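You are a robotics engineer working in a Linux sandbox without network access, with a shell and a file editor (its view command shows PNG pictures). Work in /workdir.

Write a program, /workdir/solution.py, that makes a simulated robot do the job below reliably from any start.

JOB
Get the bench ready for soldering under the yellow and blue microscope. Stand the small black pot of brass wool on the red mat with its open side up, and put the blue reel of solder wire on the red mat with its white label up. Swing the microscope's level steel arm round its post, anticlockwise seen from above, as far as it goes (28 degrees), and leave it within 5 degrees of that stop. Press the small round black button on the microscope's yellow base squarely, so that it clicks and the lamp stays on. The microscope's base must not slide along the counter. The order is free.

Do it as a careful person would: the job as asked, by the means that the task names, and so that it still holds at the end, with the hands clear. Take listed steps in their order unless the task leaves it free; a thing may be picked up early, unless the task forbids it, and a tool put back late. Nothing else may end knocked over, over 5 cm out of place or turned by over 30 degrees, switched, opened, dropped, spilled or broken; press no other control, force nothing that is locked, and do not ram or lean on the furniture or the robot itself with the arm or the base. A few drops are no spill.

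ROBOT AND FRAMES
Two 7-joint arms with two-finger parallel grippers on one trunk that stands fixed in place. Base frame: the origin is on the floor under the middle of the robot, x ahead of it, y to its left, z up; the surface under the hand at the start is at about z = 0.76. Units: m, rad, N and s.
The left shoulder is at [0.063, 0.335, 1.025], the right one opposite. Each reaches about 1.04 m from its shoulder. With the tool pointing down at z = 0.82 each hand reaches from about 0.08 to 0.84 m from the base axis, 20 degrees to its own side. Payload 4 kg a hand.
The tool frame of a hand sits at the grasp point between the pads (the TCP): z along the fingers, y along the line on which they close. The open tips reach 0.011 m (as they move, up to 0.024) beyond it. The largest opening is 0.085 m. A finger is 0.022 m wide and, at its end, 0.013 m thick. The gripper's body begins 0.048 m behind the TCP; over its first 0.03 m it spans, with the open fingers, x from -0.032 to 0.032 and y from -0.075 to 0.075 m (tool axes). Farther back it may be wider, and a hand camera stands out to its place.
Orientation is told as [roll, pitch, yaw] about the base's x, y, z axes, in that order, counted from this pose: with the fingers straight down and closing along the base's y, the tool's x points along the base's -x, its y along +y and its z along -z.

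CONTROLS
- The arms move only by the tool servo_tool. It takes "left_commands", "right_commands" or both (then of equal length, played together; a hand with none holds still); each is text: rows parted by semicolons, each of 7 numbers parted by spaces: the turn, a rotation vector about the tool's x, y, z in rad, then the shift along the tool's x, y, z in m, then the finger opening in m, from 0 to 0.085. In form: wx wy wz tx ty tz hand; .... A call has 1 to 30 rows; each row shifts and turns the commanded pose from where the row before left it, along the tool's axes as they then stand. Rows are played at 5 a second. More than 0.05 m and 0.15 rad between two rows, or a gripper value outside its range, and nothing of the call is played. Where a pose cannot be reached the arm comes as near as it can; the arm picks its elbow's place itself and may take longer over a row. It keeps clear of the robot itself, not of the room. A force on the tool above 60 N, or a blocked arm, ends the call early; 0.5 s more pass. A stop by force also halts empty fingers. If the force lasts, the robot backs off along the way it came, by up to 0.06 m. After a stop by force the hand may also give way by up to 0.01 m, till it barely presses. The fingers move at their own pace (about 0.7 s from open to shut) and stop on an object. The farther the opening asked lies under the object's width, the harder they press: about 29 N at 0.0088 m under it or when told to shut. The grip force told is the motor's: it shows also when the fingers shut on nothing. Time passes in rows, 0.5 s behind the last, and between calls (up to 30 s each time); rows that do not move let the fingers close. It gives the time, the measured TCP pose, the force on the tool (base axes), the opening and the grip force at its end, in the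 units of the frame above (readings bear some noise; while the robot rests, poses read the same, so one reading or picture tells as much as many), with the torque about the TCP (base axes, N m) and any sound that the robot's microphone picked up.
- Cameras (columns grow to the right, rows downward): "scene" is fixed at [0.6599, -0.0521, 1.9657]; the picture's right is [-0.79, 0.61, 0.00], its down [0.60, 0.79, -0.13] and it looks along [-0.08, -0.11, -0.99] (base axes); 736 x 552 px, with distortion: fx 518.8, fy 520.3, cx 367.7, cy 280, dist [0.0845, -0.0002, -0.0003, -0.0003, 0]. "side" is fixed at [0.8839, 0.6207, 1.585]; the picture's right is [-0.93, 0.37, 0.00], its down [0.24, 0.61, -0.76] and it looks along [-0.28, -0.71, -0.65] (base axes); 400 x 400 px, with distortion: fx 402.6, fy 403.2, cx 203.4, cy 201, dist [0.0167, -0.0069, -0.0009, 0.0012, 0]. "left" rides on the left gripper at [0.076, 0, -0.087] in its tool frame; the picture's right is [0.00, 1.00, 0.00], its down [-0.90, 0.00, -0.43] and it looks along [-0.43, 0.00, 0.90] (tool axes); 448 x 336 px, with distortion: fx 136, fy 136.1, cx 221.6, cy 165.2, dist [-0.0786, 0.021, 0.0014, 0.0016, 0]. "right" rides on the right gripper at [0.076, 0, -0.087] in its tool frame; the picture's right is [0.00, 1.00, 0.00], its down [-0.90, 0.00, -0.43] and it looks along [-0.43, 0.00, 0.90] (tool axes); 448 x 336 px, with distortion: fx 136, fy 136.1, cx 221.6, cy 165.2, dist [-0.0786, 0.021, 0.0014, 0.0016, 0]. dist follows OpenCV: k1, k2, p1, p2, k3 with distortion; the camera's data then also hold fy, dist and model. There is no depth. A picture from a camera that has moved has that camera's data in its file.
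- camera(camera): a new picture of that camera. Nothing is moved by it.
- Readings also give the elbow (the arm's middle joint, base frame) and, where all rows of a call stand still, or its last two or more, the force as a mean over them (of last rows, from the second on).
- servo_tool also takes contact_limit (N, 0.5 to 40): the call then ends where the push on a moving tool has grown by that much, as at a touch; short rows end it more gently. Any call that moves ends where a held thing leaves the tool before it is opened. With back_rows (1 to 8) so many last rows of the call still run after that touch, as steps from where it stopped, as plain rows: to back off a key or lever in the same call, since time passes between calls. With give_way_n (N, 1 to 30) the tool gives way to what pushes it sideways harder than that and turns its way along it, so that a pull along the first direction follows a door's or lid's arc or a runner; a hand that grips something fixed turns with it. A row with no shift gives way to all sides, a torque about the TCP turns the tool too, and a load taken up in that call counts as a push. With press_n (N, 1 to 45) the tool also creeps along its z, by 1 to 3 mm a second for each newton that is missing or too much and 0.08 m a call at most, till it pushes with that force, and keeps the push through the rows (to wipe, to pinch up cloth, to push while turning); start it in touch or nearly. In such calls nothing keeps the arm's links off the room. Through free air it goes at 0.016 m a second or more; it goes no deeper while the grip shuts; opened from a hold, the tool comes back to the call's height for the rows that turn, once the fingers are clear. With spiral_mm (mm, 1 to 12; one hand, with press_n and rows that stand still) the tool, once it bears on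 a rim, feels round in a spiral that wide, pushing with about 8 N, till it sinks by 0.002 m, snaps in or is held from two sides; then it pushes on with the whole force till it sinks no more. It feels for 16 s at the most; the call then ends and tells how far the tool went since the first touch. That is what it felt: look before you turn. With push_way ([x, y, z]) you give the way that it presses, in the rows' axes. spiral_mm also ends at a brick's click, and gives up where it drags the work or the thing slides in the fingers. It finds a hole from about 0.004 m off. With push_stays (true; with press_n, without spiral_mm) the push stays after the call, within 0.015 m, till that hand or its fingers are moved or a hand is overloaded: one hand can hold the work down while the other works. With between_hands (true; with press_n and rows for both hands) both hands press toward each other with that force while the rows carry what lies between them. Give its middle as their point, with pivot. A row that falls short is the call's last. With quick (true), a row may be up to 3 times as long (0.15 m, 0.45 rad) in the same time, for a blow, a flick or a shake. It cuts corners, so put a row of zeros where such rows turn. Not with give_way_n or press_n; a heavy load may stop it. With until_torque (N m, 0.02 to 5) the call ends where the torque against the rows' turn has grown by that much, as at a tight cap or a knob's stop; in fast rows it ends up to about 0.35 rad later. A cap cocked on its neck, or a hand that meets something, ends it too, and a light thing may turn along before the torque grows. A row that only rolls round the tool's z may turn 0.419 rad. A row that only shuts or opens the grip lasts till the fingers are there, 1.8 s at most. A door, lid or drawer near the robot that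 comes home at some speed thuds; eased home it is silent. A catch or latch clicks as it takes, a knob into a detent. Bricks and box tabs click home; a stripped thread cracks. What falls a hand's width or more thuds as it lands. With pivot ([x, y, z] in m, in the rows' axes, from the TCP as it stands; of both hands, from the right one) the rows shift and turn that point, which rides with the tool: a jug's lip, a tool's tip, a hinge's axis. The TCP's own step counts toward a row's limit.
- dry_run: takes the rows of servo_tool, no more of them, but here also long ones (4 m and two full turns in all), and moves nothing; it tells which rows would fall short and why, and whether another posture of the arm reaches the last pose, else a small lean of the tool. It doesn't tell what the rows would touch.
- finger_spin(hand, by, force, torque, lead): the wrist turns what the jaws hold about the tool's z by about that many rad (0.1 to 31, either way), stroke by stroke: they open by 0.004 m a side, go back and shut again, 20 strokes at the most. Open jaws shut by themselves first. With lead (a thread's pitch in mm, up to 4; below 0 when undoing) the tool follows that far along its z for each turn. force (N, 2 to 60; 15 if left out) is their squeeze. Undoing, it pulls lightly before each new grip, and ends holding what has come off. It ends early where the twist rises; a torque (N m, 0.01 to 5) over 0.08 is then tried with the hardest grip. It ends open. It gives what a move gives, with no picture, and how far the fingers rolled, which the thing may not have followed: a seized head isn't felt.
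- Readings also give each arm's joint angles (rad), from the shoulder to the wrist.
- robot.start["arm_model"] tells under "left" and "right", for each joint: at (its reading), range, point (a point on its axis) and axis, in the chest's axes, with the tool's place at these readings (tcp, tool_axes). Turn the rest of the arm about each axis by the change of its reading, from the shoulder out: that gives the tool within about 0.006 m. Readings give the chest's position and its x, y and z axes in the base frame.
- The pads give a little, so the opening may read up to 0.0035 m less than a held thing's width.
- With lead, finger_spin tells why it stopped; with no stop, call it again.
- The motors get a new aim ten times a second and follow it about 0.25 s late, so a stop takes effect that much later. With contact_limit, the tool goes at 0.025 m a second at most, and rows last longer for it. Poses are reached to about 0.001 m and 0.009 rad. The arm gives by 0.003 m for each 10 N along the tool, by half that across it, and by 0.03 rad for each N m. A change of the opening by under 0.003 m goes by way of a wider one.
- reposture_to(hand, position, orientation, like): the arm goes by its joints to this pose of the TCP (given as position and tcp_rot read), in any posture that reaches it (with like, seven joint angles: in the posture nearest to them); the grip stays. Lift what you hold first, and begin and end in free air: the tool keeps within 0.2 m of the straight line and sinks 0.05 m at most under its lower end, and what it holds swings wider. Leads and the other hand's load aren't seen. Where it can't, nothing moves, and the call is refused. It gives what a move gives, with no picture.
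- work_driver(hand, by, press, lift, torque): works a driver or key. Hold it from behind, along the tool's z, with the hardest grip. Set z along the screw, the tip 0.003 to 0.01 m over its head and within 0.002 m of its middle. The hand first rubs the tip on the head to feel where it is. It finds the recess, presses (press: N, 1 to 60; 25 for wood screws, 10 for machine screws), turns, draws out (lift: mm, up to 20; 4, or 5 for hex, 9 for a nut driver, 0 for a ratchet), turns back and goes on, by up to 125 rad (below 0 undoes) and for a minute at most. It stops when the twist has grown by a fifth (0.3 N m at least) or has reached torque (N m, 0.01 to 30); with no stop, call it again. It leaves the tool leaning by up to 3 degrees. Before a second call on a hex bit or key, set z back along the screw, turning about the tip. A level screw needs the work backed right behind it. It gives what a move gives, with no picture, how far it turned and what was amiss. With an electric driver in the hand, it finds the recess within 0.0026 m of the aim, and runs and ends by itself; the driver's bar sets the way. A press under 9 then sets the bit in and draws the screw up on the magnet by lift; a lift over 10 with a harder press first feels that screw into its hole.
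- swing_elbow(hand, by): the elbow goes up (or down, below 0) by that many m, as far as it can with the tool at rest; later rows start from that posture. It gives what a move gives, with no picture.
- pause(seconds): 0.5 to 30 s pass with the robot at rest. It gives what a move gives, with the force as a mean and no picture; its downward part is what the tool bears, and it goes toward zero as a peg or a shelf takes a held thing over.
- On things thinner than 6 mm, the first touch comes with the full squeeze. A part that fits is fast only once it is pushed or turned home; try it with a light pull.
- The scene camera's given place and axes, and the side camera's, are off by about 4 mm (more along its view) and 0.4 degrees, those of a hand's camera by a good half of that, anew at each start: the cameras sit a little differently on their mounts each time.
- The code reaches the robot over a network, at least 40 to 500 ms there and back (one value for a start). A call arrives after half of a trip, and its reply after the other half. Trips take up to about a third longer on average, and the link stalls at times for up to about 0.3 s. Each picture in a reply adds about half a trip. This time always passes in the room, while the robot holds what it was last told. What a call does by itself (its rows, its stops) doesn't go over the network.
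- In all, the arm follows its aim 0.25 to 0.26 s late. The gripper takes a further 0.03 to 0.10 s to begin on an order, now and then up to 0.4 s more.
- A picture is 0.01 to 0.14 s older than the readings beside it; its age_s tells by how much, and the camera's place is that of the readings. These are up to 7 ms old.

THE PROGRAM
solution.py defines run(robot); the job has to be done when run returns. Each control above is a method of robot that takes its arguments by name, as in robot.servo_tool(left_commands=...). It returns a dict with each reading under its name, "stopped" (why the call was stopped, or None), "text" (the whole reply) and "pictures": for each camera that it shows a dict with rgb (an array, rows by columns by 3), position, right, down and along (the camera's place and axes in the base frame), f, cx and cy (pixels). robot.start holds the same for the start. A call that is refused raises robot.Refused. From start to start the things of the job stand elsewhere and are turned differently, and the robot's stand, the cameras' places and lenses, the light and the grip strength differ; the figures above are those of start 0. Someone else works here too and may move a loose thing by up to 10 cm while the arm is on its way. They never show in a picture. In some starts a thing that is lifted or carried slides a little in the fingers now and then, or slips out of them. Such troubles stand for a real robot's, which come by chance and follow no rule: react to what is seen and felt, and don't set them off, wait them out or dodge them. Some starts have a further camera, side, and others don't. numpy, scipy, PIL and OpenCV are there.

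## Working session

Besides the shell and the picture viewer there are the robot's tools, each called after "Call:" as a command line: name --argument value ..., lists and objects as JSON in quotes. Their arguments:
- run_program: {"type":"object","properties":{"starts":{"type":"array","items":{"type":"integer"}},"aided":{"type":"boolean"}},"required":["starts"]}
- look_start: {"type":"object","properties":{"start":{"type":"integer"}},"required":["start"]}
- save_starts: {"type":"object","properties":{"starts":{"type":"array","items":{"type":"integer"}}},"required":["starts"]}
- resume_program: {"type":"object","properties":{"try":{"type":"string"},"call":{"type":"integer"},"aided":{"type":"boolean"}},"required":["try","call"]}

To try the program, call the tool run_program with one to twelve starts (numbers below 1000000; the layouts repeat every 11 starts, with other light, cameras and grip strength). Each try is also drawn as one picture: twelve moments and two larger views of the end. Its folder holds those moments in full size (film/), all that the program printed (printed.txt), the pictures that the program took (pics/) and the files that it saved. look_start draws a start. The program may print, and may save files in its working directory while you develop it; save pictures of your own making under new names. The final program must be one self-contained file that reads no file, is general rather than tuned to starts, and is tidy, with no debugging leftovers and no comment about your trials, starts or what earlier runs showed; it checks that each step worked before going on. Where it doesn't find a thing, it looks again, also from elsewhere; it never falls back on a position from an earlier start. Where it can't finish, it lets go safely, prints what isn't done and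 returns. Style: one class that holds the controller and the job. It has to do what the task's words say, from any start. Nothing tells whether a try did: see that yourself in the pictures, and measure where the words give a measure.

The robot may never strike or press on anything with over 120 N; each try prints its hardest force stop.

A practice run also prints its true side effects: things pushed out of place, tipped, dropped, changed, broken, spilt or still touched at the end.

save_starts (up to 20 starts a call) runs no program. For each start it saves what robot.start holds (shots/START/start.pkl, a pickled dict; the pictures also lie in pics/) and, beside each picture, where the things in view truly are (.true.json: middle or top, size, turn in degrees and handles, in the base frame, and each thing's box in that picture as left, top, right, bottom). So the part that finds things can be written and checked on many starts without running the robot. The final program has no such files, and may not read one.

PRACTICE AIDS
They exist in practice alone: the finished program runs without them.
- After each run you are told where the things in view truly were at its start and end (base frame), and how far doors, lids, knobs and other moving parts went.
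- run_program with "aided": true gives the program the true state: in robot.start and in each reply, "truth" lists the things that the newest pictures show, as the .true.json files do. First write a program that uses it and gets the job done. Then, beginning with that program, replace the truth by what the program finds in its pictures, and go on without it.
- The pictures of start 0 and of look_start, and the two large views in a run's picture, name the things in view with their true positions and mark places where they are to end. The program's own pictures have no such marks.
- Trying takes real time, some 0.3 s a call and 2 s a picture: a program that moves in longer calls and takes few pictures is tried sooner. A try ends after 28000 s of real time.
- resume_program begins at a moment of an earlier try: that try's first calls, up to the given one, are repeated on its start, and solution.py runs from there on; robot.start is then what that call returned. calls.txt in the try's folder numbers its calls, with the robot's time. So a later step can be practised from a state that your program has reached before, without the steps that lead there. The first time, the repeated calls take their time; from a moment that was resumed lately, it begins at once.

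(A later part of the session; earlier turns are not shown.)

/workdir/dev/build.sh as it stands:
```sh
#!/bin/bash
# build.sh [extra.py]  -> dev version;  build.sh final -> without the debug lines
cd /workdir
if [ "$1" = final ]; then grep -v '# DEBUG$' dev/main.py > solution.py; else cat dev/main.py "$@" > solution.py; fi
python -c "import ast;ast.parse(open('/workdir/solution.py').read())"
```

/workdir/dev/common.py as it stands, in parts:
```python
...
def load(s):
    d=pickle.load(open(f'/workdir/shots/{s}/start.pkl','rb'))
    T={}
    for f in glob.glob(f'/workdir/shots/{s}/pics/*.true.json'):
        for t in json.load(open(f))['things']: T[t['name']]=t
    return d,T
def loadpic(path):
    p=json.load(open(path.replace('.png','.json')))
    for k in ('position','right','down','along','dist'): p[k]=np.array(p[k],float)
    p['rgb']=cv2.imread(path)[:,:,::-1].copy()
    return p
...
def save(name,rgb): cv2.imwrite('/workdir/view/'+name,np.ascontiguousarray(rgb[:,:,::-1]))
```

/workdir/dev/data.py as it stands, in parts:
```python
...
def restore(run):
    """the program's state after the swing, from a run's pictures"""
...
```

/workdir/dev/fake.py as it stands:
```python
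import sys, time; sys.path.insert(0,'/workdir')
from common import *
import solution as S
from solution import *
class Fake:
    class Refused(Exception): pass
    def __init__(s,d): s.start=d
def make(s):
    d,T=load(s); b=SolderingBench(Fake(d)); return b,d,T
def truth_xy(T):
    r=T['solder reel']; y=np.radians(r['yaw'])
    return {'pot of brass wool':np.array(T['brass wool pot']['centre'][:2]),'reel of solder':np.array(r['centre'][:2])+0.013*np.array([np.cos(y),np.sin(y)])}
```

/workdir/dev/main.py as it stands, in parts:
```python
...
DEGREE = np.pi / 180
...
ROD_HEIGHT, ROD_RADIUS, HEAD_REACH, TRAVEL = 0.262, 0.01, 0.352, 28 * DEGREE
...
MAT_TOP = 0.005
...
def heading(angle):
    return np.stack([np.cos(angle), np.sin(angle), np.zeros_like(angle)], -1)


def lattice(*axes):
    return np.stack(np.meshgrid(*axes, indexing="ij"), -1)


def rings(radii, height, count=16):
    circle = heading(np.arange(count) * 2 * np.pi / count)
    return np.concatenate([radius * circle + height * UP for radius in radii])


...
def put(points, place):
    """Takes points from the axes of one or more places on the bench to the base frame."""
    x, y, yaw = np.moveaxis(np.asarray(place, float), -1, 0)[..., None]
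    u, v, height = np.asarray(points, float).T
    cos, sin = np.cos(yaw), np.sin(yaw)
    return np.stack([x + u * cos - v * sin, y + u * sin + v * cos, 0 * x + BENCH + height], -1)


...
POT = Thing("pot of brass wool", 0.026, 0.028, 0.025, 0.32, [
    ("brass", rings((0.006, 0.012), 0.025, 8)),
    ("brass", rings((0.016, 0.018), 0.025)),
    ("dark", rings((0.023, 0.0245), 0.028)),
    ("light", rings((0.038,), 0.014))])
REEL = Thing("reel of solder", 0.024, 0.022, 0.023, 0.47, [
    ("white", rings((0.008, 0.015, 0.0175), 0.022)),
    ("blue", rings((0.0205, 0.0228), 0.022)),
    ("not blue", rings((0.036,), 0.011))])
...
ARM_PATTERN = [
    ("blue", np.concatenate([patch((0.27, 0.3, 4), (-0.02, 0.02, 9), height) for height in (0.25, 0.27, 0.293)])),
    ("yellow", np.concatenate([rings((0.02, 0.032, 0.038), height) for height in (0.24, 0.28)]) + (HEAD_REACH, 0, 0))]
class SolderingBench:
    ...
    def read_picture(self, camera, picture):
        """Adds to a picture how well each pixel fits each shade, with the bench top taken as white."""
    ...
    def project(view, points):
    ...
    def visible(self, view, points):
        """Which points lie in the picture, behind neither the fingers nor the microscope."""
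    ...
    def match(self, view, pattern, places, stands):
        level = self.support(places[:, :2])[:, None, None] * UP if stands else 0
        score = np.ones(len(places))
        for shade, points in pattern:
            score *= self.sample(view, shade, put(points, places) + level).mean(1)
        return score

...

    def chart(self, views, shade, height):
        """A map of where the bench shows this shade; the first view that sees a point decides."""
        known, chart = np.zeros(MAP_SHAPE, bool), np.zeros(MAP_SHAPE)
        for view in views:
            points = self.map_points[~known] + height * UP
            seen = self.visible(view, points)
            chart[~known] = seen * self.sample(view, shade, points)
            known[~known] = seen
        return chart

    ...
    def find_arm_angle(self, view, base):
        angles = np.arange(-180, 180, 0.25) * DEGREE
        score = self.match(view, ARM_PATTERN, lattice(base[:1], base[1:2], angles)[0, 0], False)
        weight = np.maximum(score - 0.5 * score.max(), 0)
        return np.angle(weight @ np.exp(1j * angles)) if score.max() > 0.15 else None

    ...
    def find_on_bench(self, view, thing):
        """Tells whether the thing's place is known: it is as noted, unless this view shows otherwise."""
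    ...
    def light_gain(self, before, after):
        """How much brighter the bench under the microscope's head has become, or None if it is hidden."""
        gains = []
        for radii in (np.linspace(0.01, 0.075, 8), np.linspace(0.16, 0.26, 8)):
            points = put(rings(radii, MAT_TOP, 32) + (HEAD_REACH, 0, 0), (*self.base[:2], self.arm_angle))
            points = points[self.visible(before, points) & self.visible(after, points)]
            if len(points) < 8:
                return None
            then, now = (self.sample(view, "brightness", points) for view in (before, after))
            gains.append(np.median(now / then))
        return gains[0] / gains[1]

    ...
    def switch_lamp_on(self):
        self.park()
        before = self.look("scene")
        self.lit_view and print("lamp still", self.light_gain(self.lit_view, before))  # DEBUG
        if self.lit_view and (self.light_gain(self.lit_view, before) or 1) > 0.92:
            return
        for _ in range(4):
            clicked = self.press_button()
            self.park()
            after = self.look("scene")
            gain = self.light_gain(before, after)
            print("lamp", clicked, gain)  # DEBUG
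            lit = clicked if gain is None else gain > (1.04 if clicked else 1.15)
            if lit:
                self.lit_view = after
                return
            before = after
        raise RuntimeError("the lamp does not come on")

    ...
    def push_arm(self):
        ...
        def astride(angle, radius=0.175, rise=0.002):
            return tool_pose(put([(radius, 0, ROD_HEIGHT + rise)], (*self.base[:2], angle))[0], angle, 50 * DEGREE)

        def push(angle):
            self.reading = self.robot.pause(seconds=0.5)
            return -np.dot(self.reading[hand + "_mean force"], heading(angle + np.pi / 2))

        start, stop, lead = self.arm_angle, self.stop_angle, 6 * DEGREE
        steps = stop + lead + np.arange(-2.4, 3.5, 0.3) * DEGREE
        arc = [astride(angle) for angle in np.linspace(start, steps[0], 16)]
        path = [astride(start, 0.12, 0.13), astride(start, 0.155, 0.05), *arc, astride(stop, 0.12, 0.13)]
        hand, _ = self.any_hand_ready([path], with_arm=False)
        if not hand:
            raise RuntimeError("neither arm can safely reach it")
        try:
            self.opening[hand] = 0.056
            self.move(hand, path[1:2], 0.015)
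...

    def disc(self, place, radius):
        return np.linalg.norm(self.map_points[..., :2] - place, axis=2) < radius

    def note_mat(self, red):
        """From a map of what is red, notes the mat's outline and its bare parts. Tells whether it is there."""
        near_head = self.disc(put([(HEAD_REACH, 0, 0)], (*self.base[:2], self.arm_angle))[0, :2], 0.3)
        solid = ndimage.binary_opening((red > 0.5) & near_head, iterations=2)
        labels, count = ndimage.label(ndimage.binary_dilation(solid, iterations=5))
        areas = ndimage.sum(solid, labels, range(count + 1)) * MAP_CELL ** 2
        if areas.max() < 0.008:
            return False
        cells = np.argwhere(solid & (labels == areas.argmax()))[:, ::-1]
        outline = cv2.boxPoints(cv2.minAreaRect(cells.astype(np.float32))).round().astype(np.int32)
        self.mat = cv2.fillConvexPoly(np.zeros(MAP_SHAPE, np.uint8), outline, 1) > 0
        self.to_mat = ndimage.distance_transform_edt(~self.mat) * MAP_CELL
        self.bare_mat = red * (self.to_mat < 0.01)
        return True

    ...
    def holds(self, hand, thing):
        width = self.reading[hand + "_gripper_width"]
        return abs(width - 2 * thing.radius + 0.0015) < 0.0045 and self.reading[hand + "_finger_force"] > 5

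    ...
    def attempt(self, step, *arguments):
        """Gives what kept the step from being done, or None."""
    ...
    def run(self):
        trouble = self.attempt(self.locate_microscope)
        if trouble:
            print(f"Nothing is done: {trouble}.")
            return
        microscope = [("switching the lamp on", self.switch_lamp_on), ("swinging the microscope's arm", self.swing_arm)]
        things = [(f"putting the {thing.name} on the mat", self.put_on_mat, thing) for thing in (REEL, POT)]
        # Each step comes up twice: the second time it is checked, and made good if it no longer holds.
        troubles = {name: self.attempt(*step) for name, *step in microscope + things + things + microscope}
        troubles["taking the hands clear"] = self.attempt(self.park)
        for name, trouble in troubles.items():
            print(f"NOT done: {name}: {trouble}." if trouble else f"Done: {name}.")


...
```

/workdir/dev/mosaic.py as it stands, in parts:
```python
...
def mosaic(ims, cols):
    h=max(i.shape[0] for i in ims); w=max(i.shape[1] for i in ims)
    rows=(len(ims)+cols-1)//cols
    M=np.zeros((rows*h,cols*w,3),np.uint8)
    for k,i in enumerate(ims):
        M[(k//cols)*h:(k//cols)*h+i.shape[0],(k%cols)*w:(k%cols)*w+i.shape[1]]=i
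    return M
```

```bash
cd /workdir; python - <<'EOF'
p='dev/main.py'
s=open(p).read()
def rep(a,b):
    global s
    assert s.count(a)==1,(s.count(a),a)
    s=s.replace(a,b)
rep('''        gains = []
        for radii in (np.linspace(0.01, 0.075, 8), np.linspace(0.16, 0.26, 8)):
            points = put(rings(radii, MAT_TOP, 32) + (HEAD_REACH, 0, 0), (*self.base[:2], self.arm_angle))
            points = points[self.visible(before, points) & self.visible(after, points)]
            if len(points) < 8:
                return None
''','''        gains = []
        for area in (self.under_head(0.095), self.under_head(0.26) & ~self.under_head(0.18)):
            for place in self.places.values():
                area &= ~self.disc(place, 0.05)
            points = self.map_points[area]
            points = points[self.visible(before, points) & self.visible(after, points)]
            if len(points) < 40:
                return None
''')
rep('''    def disc(self, place, radius):
        return np.linalg.norm(self.map_points[..., :2] - place, axis=2) < radius

''','')
rep('''    def chart(self, views, shade, height):
''','''    def disc(self, place, radius):
        return np.linalg.norm(self.map_points[..., :2] - place, axis=2) < radius

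    def under_head(self, radius):
        return self.disc(self.base[:2] + HEAD_REACH * heading(self.arm_angle)[:2], radius)

    def chart(self, views, shade, height):
''')
rep('''        near_head = self.disc(put([(HEAD_REACH, 0, 0)], (*self.base[:2], self.arm_angle))[0, :2], 0.3)
        solid = ndimage.binary_opening((red > 0.5) & near_head, iterations=2)
''','''        solid = ndimage.binary_opening((red > 0.5) & self.under_head(0.3), iterations=2)
''')
open(p,'w').write(s)
EOF
dev/build.sh final; cd dev; cat > t_lamp5.py <<'EOF'
from data import *
for run in sorted(glob.glob('/workdir/runs/01[0-9]_*')):
    try:
        b,T,view,pic,F=restore(run)
        swung=b.find_arm_angle(view,b.base)
        v=b.read_picture('scene',loadpic(F[2])); a0=b.find_arm_angle(v,b.base)
        b.arm_angle=a0; off=b.read_picture('scene',loadpic(F[2])); off0=b.read_picture('scene',loadpic(F[1])); on=b.read_picture('scene',loadpic(F[3]))
        g_press=b.light_gain(off,on); g_none=b.light_gain(off0,off)
        b.arm_angle=swung; lit=b.read_picture('scene',pic); end=b.read_picture('scene',loadpic(F[-1]))
        b.to_mat=b.to_mat
        for th in (POT,REEL): b.find_on_bench(end,th)
        print(run[-11:],*(f'{g:.3f}' if g else 'None' for g in (g_press,g_none,b.light_gain(lit,end),b.light_gain(lit,off))),len(b.places),round(np.degrees(swung-a0),1))
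    except Exception as e: print(run[-11:],'ERR',repr(e)[:80])
EOF
python t_lamp5.py
```

```text
/010_start0 1.226 1.001 1.000 0.886 2 23.4
/010_start3 1.201 1.000 0.995 0.950 2 23.9
/011_start1 1.223 1.005 0.992 0.910 2 24.1
/011_start2 1.229 1.000 1.000 0.874 2 23.9
/011_start3 1.202 1.001 0.994 0.946 2 23.9
/011_start4 1.236 1.001 1.000 0.887 1 23.4
/012_start2 ERR IndexError('list index out of range')
/013_start2 1.227 1.001 1.000 0.875 2 23.9
/013_start5 1.228 1.000 0.998 0.877 2 23.6
/013_start6 1.284 1.001 0.999 0.867 0 22.5
/013_start7 1.296 0.999 0.998 0.852 0 22.6
014_start10 1.205 1.002 0.999 0.901 2 23.7
/014_start6 1.284 1.001 0.999 0.869 0 22.5
/014_start8 1.210 0.999 0.998 0.889 2 23.9
/014_start9 1.206 1.001 0.997 0.887 2 23.7
015_start22 1.236 1.001 0.999 0.859 2 23.7
015_start23 1.246 1.001 0.997 0.957 2 23.8
015_start24 1.190 1.000 0.993 0.916 2 24.1
015_start25 1.170 1.001 0.975 0.870 1 23.7
/016_start0 1.227 0.999 0.999 0.883 2 23.4
/016_start7 1.295 1.000 0.995 0.851 2 22.6
/017_start0 1.225 1.001 1.002 0.884 1 23.4
/017_start7 1.298 1.000 1.000 0.853 0 22.6
018_start26 1.275 1.001 1.000 0.882 0 23.9
018_start27 1.300 1.000 0.997 0.900 2 23.9
018_start28 1.179 1.000 0.977 0.882 1 23.9
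018_start29 1.284 1.000 1.000 0.905 0 21.9
018_start30 1.256 1.000 0.998 0.940 2 23.7
018_start33 1.197 1.001 1.000 0.882 2 23.7
019_start31 1.206 0.999 0.995 0.925 2 23.7
019_start32 1.232 1.000 0.993 0.914 2 24.0
019_start34 1.191 0.999 0.999 0.916 2 23.9
019_start35 1.184 1.002 0.997 0.877 1 23.8
019_start36 1.228 1.000 0.998 0.907 2 23.8
019_start37 1.197 1.000 0.999 0.893 2 23.8
```

```bash
cd /workdir; grep -H -E "swing |short|^microscope" runs/01[3458]_*/printed.txt | sed 's/runs\///; s/printed.txt://' | cut -c1-150
```

```text
013_start2/microscope [ 0.6062 -0.2605 -0.0063] [ 5.984e-01 -2.716e-01  5.000e-04] 38.02475942914103
013_start2/  swing 27.7 2.49
013_start2/short 4.070454878952612
013_start5/microscope [ 0.5978 -0.3347  0.0094] [ 0.6008 -0.3206  0.0026] 38.472927960433545
013_start5/  swing 28.0 2.76
013_start5/short 4.423980410460395
013_start6/microscope [ 0.5998 -0.3114  0.0045] [ 6.014e-01 -3.191e-01 -3.000e-04] 37.92214519703196
013_start6/  swing 28.6 1.81
013_start6/  swing 28.9 4.23
013_start6/short 5.300585974819169
013_start6/  swing 5.3 1.41
013_start6/  swing 5.6 2.97
013_start6/short 5.28938549958765
013_start6/  swing 5.29 1.8
013_start6/  swing 5.59 2.79
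013_start6/short 5.293816376386792
013_start7/microscope [ 0.5978 -0.1735  0.0069] [ 0.5984 -0.1715 -0.0017] 38.50986067718423
013_start7/  swing 27.4 1.95
013_start7/  swing 27.7 3.1
013_start7/short 5.031872848290258
013_start7/  swing 3.83 2.21
013_start7/short 5.027822771232228
013_start7/  swing 4.13 2.84
013_start7/short 5.016480431198987
014_start10/microscope [ 0.6439 -0.2766  0.0008] [ 0.6517 -0.2699  0.0028] 38.046543042230645
014_start10/  swing 28.3 2.55
014_start10/short [66.09202646 66.39202646 66.10391553 61.76332798  4.34058755]
014_start6/microscope [ 0.5998 -0.3114  0.0045] [ 0.6013 -0.3194 -0.    ] 37.920968950089744
014_start6/  swing 28.6 2.77
014_start6/short [65.85978476 66.45978476 65.27891829 60.45327052  4.82564777]
014_start8/microscope [ 0.605  -0.0689 -0.0023] [ 0.5985 -0.0708 -0.0019] 37.95822450595384
014_start8/  swing 27.7 1.87
014_start8/  swing 28.0 2.83
014_start8/short [65.9379361  65.9379361  66.15265001 61.90103427  4.25161574]
014_start9/microscope [ 0.6031 -0.172  -0.0108] [ 0.6    -0.1691 -0.0044] 37.979201331728156
014_start9/  swing 27.7 1.72
014_start9/  swing 28.0 3.2
014_start9/short [66.01903204 66.01903204 66.1095528  61.76656194  4.34299086]
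015_start22/microscope [ 0.6016 -0.2761 -0.0015] [ 0.5976 -0.2646  0.0058] 37.907432081356326
015_start22/  swing 27.1 3.11
015_start22/short [65.982495   65.082495   65.92485564 61.65936383  4.26549181]
015_start23/microscope [ 0.598  -0.3317  0.011 ] [ 0.6018 -0.3207 -0.0013] 39.27020579402921
015_start23/  swing 27.4 1.71
015_start23/  swing 27.7 3.19
015_start23/short [67.14812385 66.84812385 67.35301476 62.91691938  4.43609538]
015_start24/microscope [ 0.6082 -0.2763  0.0114] [ 0.6005 -0.2699 -0.0025] 38.65252534854845
015_start24/  swing 27.4 1.46
015_start24/  swing 27.7 3.01
015_start24/short [66.50346364 66.20346364 67.07472755 62.59136181  4.48336574]
015_start25/microscope [ 0.6403 -0.2272  0.0008] [ 0.6538 -0.2196 -0.0032] 38.229967963179156
015_start25/  swing 28.6 1.28
015_start25/  swing 28.9 2.49
015_start25/short [66.19039753 67.09039753 66.33037875 61.89746767  4.43291108]
018_start26/microscope [ 0.6094 -0.1759 -0.0032] [ 0.6004 -0.1687 -0.0045] 37.3465256758395
018_start26/  swing 28.7 2.12
018_start26/short [65.34652568 65.66913821 61.24306349  4.42607472]
018_start27/microscope [ 0.6007 -0.331   0.0108] [ 0.5996 -0.3227 -0.0021] 39.21604185747431
018_start27/  swing 26.08 1.71
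018_start27/  swing 26.38 3.33
018_start27/short [67.21604186 67.21400717 62.99344731  4.22055986]
018_start28/microscope [ 0.5873 -0.3276 -0.0011] [ 0.6016 -0.3202  0.0048] 37.88345787303753
018_start28/  swing 28.52 2.96
018_start28/short [65.88345787 66.32102881 61.88461056  4.43641826]
018_start29/microscope [ 6.089e-01 -1.663e-01 -4.000e-04] [ 0.6023 -0.1697  0.0047] 38.55160918851713
018_start29/  swing 28.37 2.89
018_start29/short [66.55160919 65.20974271 60.49310131  4.7166414 ]
018_start30/microscope [ 0.5954 -0.0777  0.0055] [ 6.034e-01 -7.090e-02 -6.000e-04] 38.34523032345647
018_start30/  swing 28.99 1.64
018_start30/  swing 29.29 3.15
018_start30/short [66.34523032 66.54099976 61.95575951  4.58524026]
018_start33/microscope [ 0.606  -0.2745  0.0053] [ 0.5993 -0.2704  0.0018] 38.44725337651563
018_start33/  swing 27.45 1.6
018_start33/  swing 27.75 3.3
018_start33/short [66.44725338 66.44916174 62.06561972  4.38354202]
```

```bash
cd /workdir/dev; cat > t_ang.py <<'EOF'
from data import *
import pickle
out=[]
for run in sorted(glob.glob('/workdir/runs/01[34589]_*')):
    b,T,view,pic,F=restore(run)
    R=sorted(glob.glob(run+'/pics/*_right.png'))[3]
    pre=[f for f in F if os.path.basename(f)<os.path.basename(R)]
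    out.append((run[-11:],b.base,b.scene_shift,F[2],pre[5],pre[-1]))
pickle.dump(out,open('ang.pkl','wb'))
EOF
python t_ang.py; cat > t_ang2.py <<'EOF'
from data import *
import pickle
b,d,T=make(0)
def est(view,pattern,lo=0.5):
    angles = np.arange(20, 85, 0.1) * DEGREE
    score = b.match(view, pattern, lattice(b.base[:1], b.base[1:2], angles)[0, 0], False)
    w = np.maximum(score - lo * score.max(), 0)
    return np.degrees(w@angles/w.sum())
ims=[]
for name,base,shift,f0,f1,f2 in pickle.load(open('ang.pkl','rb')):
    b.base=base; b.scene_shift=shift; b.arm_angle=1
    V=[b.read_picture('scene',loadpic(f)) for f in (f0,f1,f2)]
    row=[]
    for pat,lo in ((ARM_PATTERN,.5),(ARM_PATTERN,.8),(ARM_PATTERN[:1],.6),(ARM_PATTERN[1:],.5)):
        e=np.array([est(v,pat,lo) for v in V]); row.append(f"{e[0]-38:5.2f} {e[1]-66:5.2f} {e[2]-61.7:5.2f} [{e[1]-e[2]:.2f}]")
    print(name,' | '.join(row))
    if name in('/014_start6','018_start29','018_start30','019_start34'):
        for f,a in zip((f0,f1,f2),(38,66,61.7)):
            im=loadpic(f)['rgb']; v=V[0]
            r,c=b.project(v,put(np.concatenate([p for _,p in ARM_PATTERN]),(*base[:2],a*DEGREE)))
            r0,c0=int(r.mean())-60,int(c.mean())-80
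            z=cv2.resize(np.pad(im,((0,100),(0,100),(0,0)))[r0:r0+110,c0:c0+160],None,fx=2.6,fy=2.6,interpolation=cv2.INTER_CUBIC).copy()
            for y,x in zip(r,c): cv2.circle(z,(int((x-c0+.5)*2.6),int((y-r0+.5)*2.6)),1,(0,255,0),-1)
            ims.append(z)
save('a.png',mosaic(ims,3))
EOF
python t_ang2.py
```

```text
/013_start2  0.06 -2.38  0.22 [1.71] |  0.11 -2.36  0.21 [1.72] | -0.06 -13.45 -10.01 [0.86] |  0.13 -2.46  0.11 [1.73]
/013_start5  0.37 -2.58  0.26 [1.47] |  0.35 -2.58  0.26 [1.46] |  0.30 -16.73 -13.20 [0.77] |  0.27 -2.69  0.16 [1.44]
/013_start6 -0.20 -4.04 -1.44 [1.69] | -0.26 -3.62 -1.10 [1.78] |  0.53 -4.37 -1.69 [1.62] | -1.26 -4.47 -1.74 [1.57]
/013_start7  0.53 -3.30 -0.55 [1.54] |  0.45 -3.25 -0.49 [1.53] |  0.83 -10.39 -6.77 [0.68] |  0.35 -4.13 -1.31 [1.48]
014_start10  0.15  0.13  0.13 [4.30] |  0.14  0.11  0.11 [4.30] |  0.07 -13.04 -11.47 [2.73] |  0.25 -0.01  0.06 [4.23]
/014_start6 -0.20 -1.05 -1.44 [4.69] | -0.26 -0.67 -1.10 [4.73] |  0.53 -1.17 -1.70 [4.82] | -1.26 -1.83 -1.75 [4.21]
/014_start8  0.04  0.23  0.20 [4.33] |  0.02  0.23  0.19 [4.34] | -0.04 -11.60 -9.98 [2.68] |  0.14  0.11  0.14 [4.27]
/014_start9  0.08  0.14  0.13 [4.31] |  0.07  0.13  0.11 [4.32] |  0.01 -11.98 -10.45 [2.78] |  0.10  0.01  0.05 [4.26]
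015_start22 -0.02 -0.08 -0.04 [4.26] |  0.03 -0.05 -0.02 [4.26] | -1.56 -14.34 -13.40 [3.36] | -0.47 -0.33 -0.27 [4.23]
015_start23  1.13  1.35  1.22 [4.43] |  0.81  1.26  1.15 [4.41] |  1.19  1.27  1.04 [4.53] |  1.21  1.69  1.64 [4.35]
015_start24  0.50  1.07  0.89 [4.48] |  0.41  0.91  0.82 [4.39] |  0.48  0.97  0.89 [4.39] |  0.50  1.56  1.15 [4.71]
015_start25  0.17  0.33  0.20 [4.43] |  0.15  0.22  0.15 [4.37] |  0.03  0.21  0.18 [4.34] |  0.45  0.86  0.45 [4.70]
018_start26 -0.66 -0.33 -0.46 [4.43] | -0.58 -0.24 -0.33 [4.39] | -0.23 -0.18 -0.31 [4.43] | -1.62 -0.99 -1.16 [4.47]
018_start27  1.08  1.22  1.28 [4.23] |  1.06  1.04  1.11 [4.23] |  0.85  1.31  1.49 [4.12] |  1.46  1.24  1.23 [4.31]
018_start28 -0.05  0.32  0.18 [4.44] | -0.13  0.22  0.10 [4.42] | -0.19  0.13  0.02 [4.42] |  0.24  0.74  0.55 [4.49]
018_start29  0.60 -0.79 -1.19 [4.70] |  0.58 -0.71 -0.77 [4.36] |  1.22 -5.84 -4.22 [2.68] |  0.07 -1.55 -1.61 [4.35]
018_start30  0.28  0.54  0.26 [4.58] |  0.12  0.44  0.17 [4.56] |  0.34  0.56  0.20 [4.65] |  0.50  0.65  0.41 [4.54]
018_start33  0.41  0.45  0.37 [4.38] |  0.23  0.44  0.40 [4.35] |  0.93  0.45  0.39 [4.35] | -0.01  0.43  0.21 [4.52]
019_start31  0.76  0.83  0.75 [4.38] |  0.53  0.77  0.66 [4.41] |  0.80  0.64  0.55 [4.38] |  0.86  1.27  1.17 [4.40]
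019_start32  0.09  0.69  0.36 [4.63] | -0.03  0.54  0.32 [4.52] | -0.03 -3.42 -4.06 [4.94] |  0.39  0.64  0.49 [4.45]
019_start34  0.05  0.34  0.20 [4.43] |  0.00  0.32  0.22 [4.40] |  0.04 -0.06 -0.09 [4.34] |  0.18  0.42  0.22 [4.50]
019_start35  0.10  0.31  0.19 [4.42] | -0.02  0.27  0.17 [4.40] |  0.59  0.32  0.24 [4.38] | -0.29  0.29  0.03 [4.56]
019_start36  0.18  0.36  0.33 [4.33] |  0.15  0.38  0.33 [4.35] |  0.04 -13.16 -11.67 [2.81] |  0.33  0.26  0.36 [4.19]
019_start37  0.27  0.44  0.39 [4.35] |  0.27  0.40  0.34 [4.36] |  0.22 -10.04 -8.47 [2.73] |  0.37  0.38  0.35 [4.33]
```

View /workdir/view/a.png

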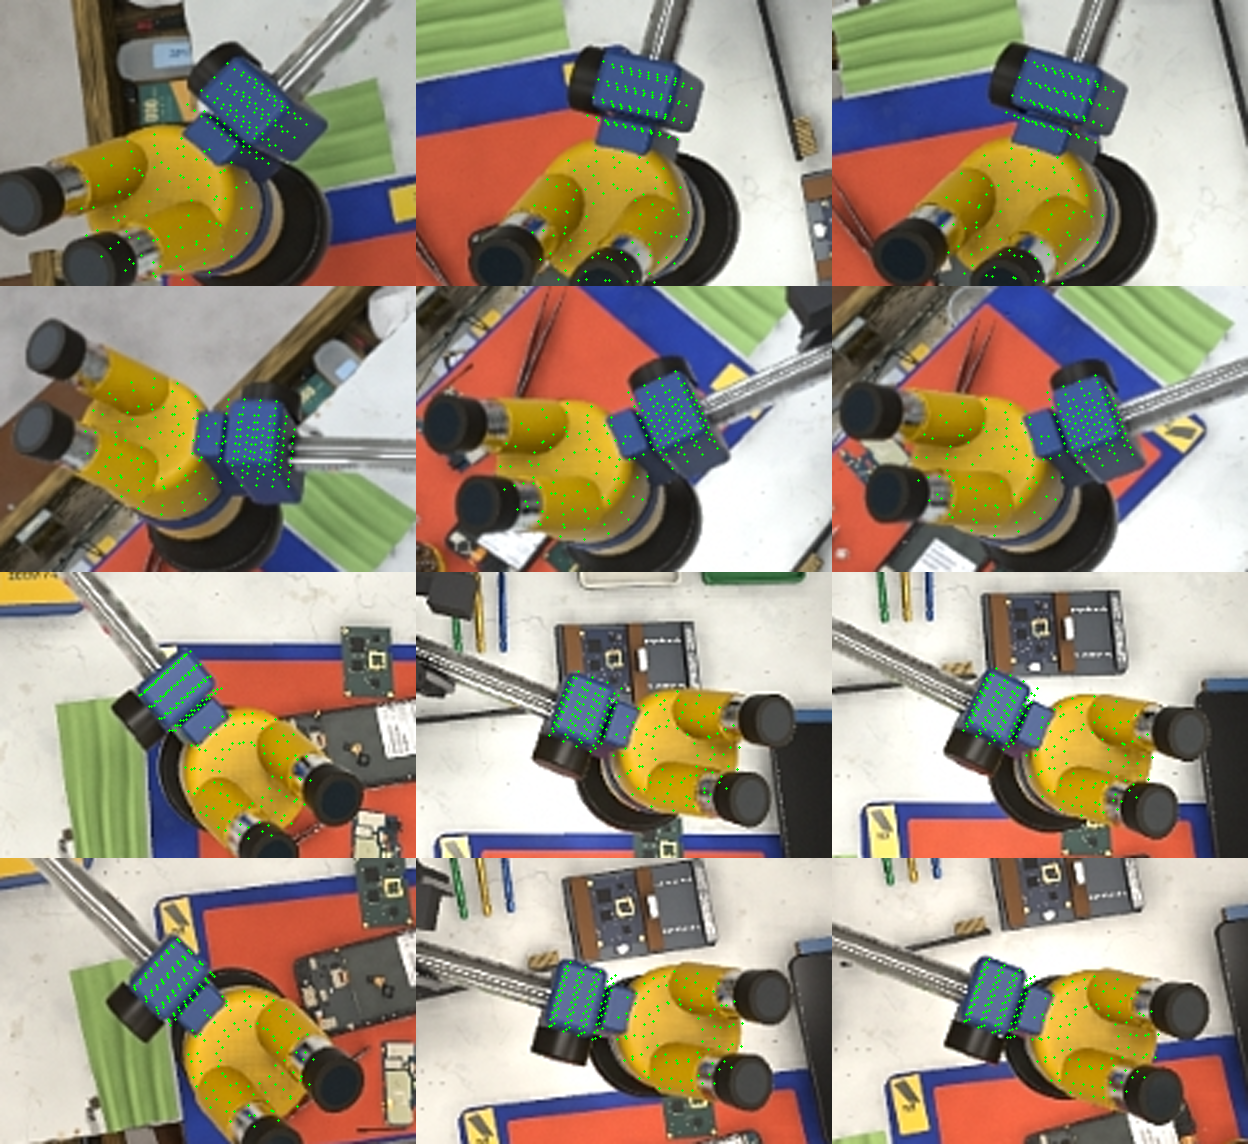

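```bash
cd /workdir; python - <<'EOF'
p='dev/main.py'
s=open(p).read()
def rep(a,b):
    global s
    assert s.count(a)==1,(s.count(a),a)
    s=s.replace(a,b)
rep('np.maximum(score - 0.5 * score.max(), 0)','np.maximum(score - 0.8 * score.max(), 0)')
rep('or 1) > 0.92:','or 1) > 0.96:')
rep('np.arange(-2.4, 3.5, 0.3)','np.arange(-3.0, 3.5, 0.3)')
rep('''        microscope = [("switching the lamp on", self.switch_lamp_on), ("swinging the microscope's arm", self.swing_arm)]
        things = [(f"putting the {thing.name} on the mat", self.put_on_mat, thing) for thing in (REEL, POT)]
        # Each step comes up twice: the second time it is checked, and made good if it no longer holds.
        troubles = {name: self.attempt(*step) for name, *step in microscope + things + things + microscope}
''','''        lamp = ("switching the lamp on", self.switch_lamp_on)
        arm = ("swinging the microscope's arm", self.swing_arm)
        reel, pot = ((f"putting the {thing.name} on the mat", self.put_on_mat, thing) for thing in (REEL, POT))
        # A step that comes up again is checked, and made good if it does not hold.
        # The swung arm bars the way to the button, so the lamp is made sure of before the swing.
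        troubles = {name: self.attempt(*step) for name, *step in (lamp, lamp, arm, reel, pot, reel, pot, lamp, arm)}
''')
open(p,'w').write(s)
EOF
dev/build.sh final; awk 'length > 120' solution.py; md5sum solution.py
```

```text
00ae059e1e47aa3f9e34b8779d2d8cf5  solution.py
```

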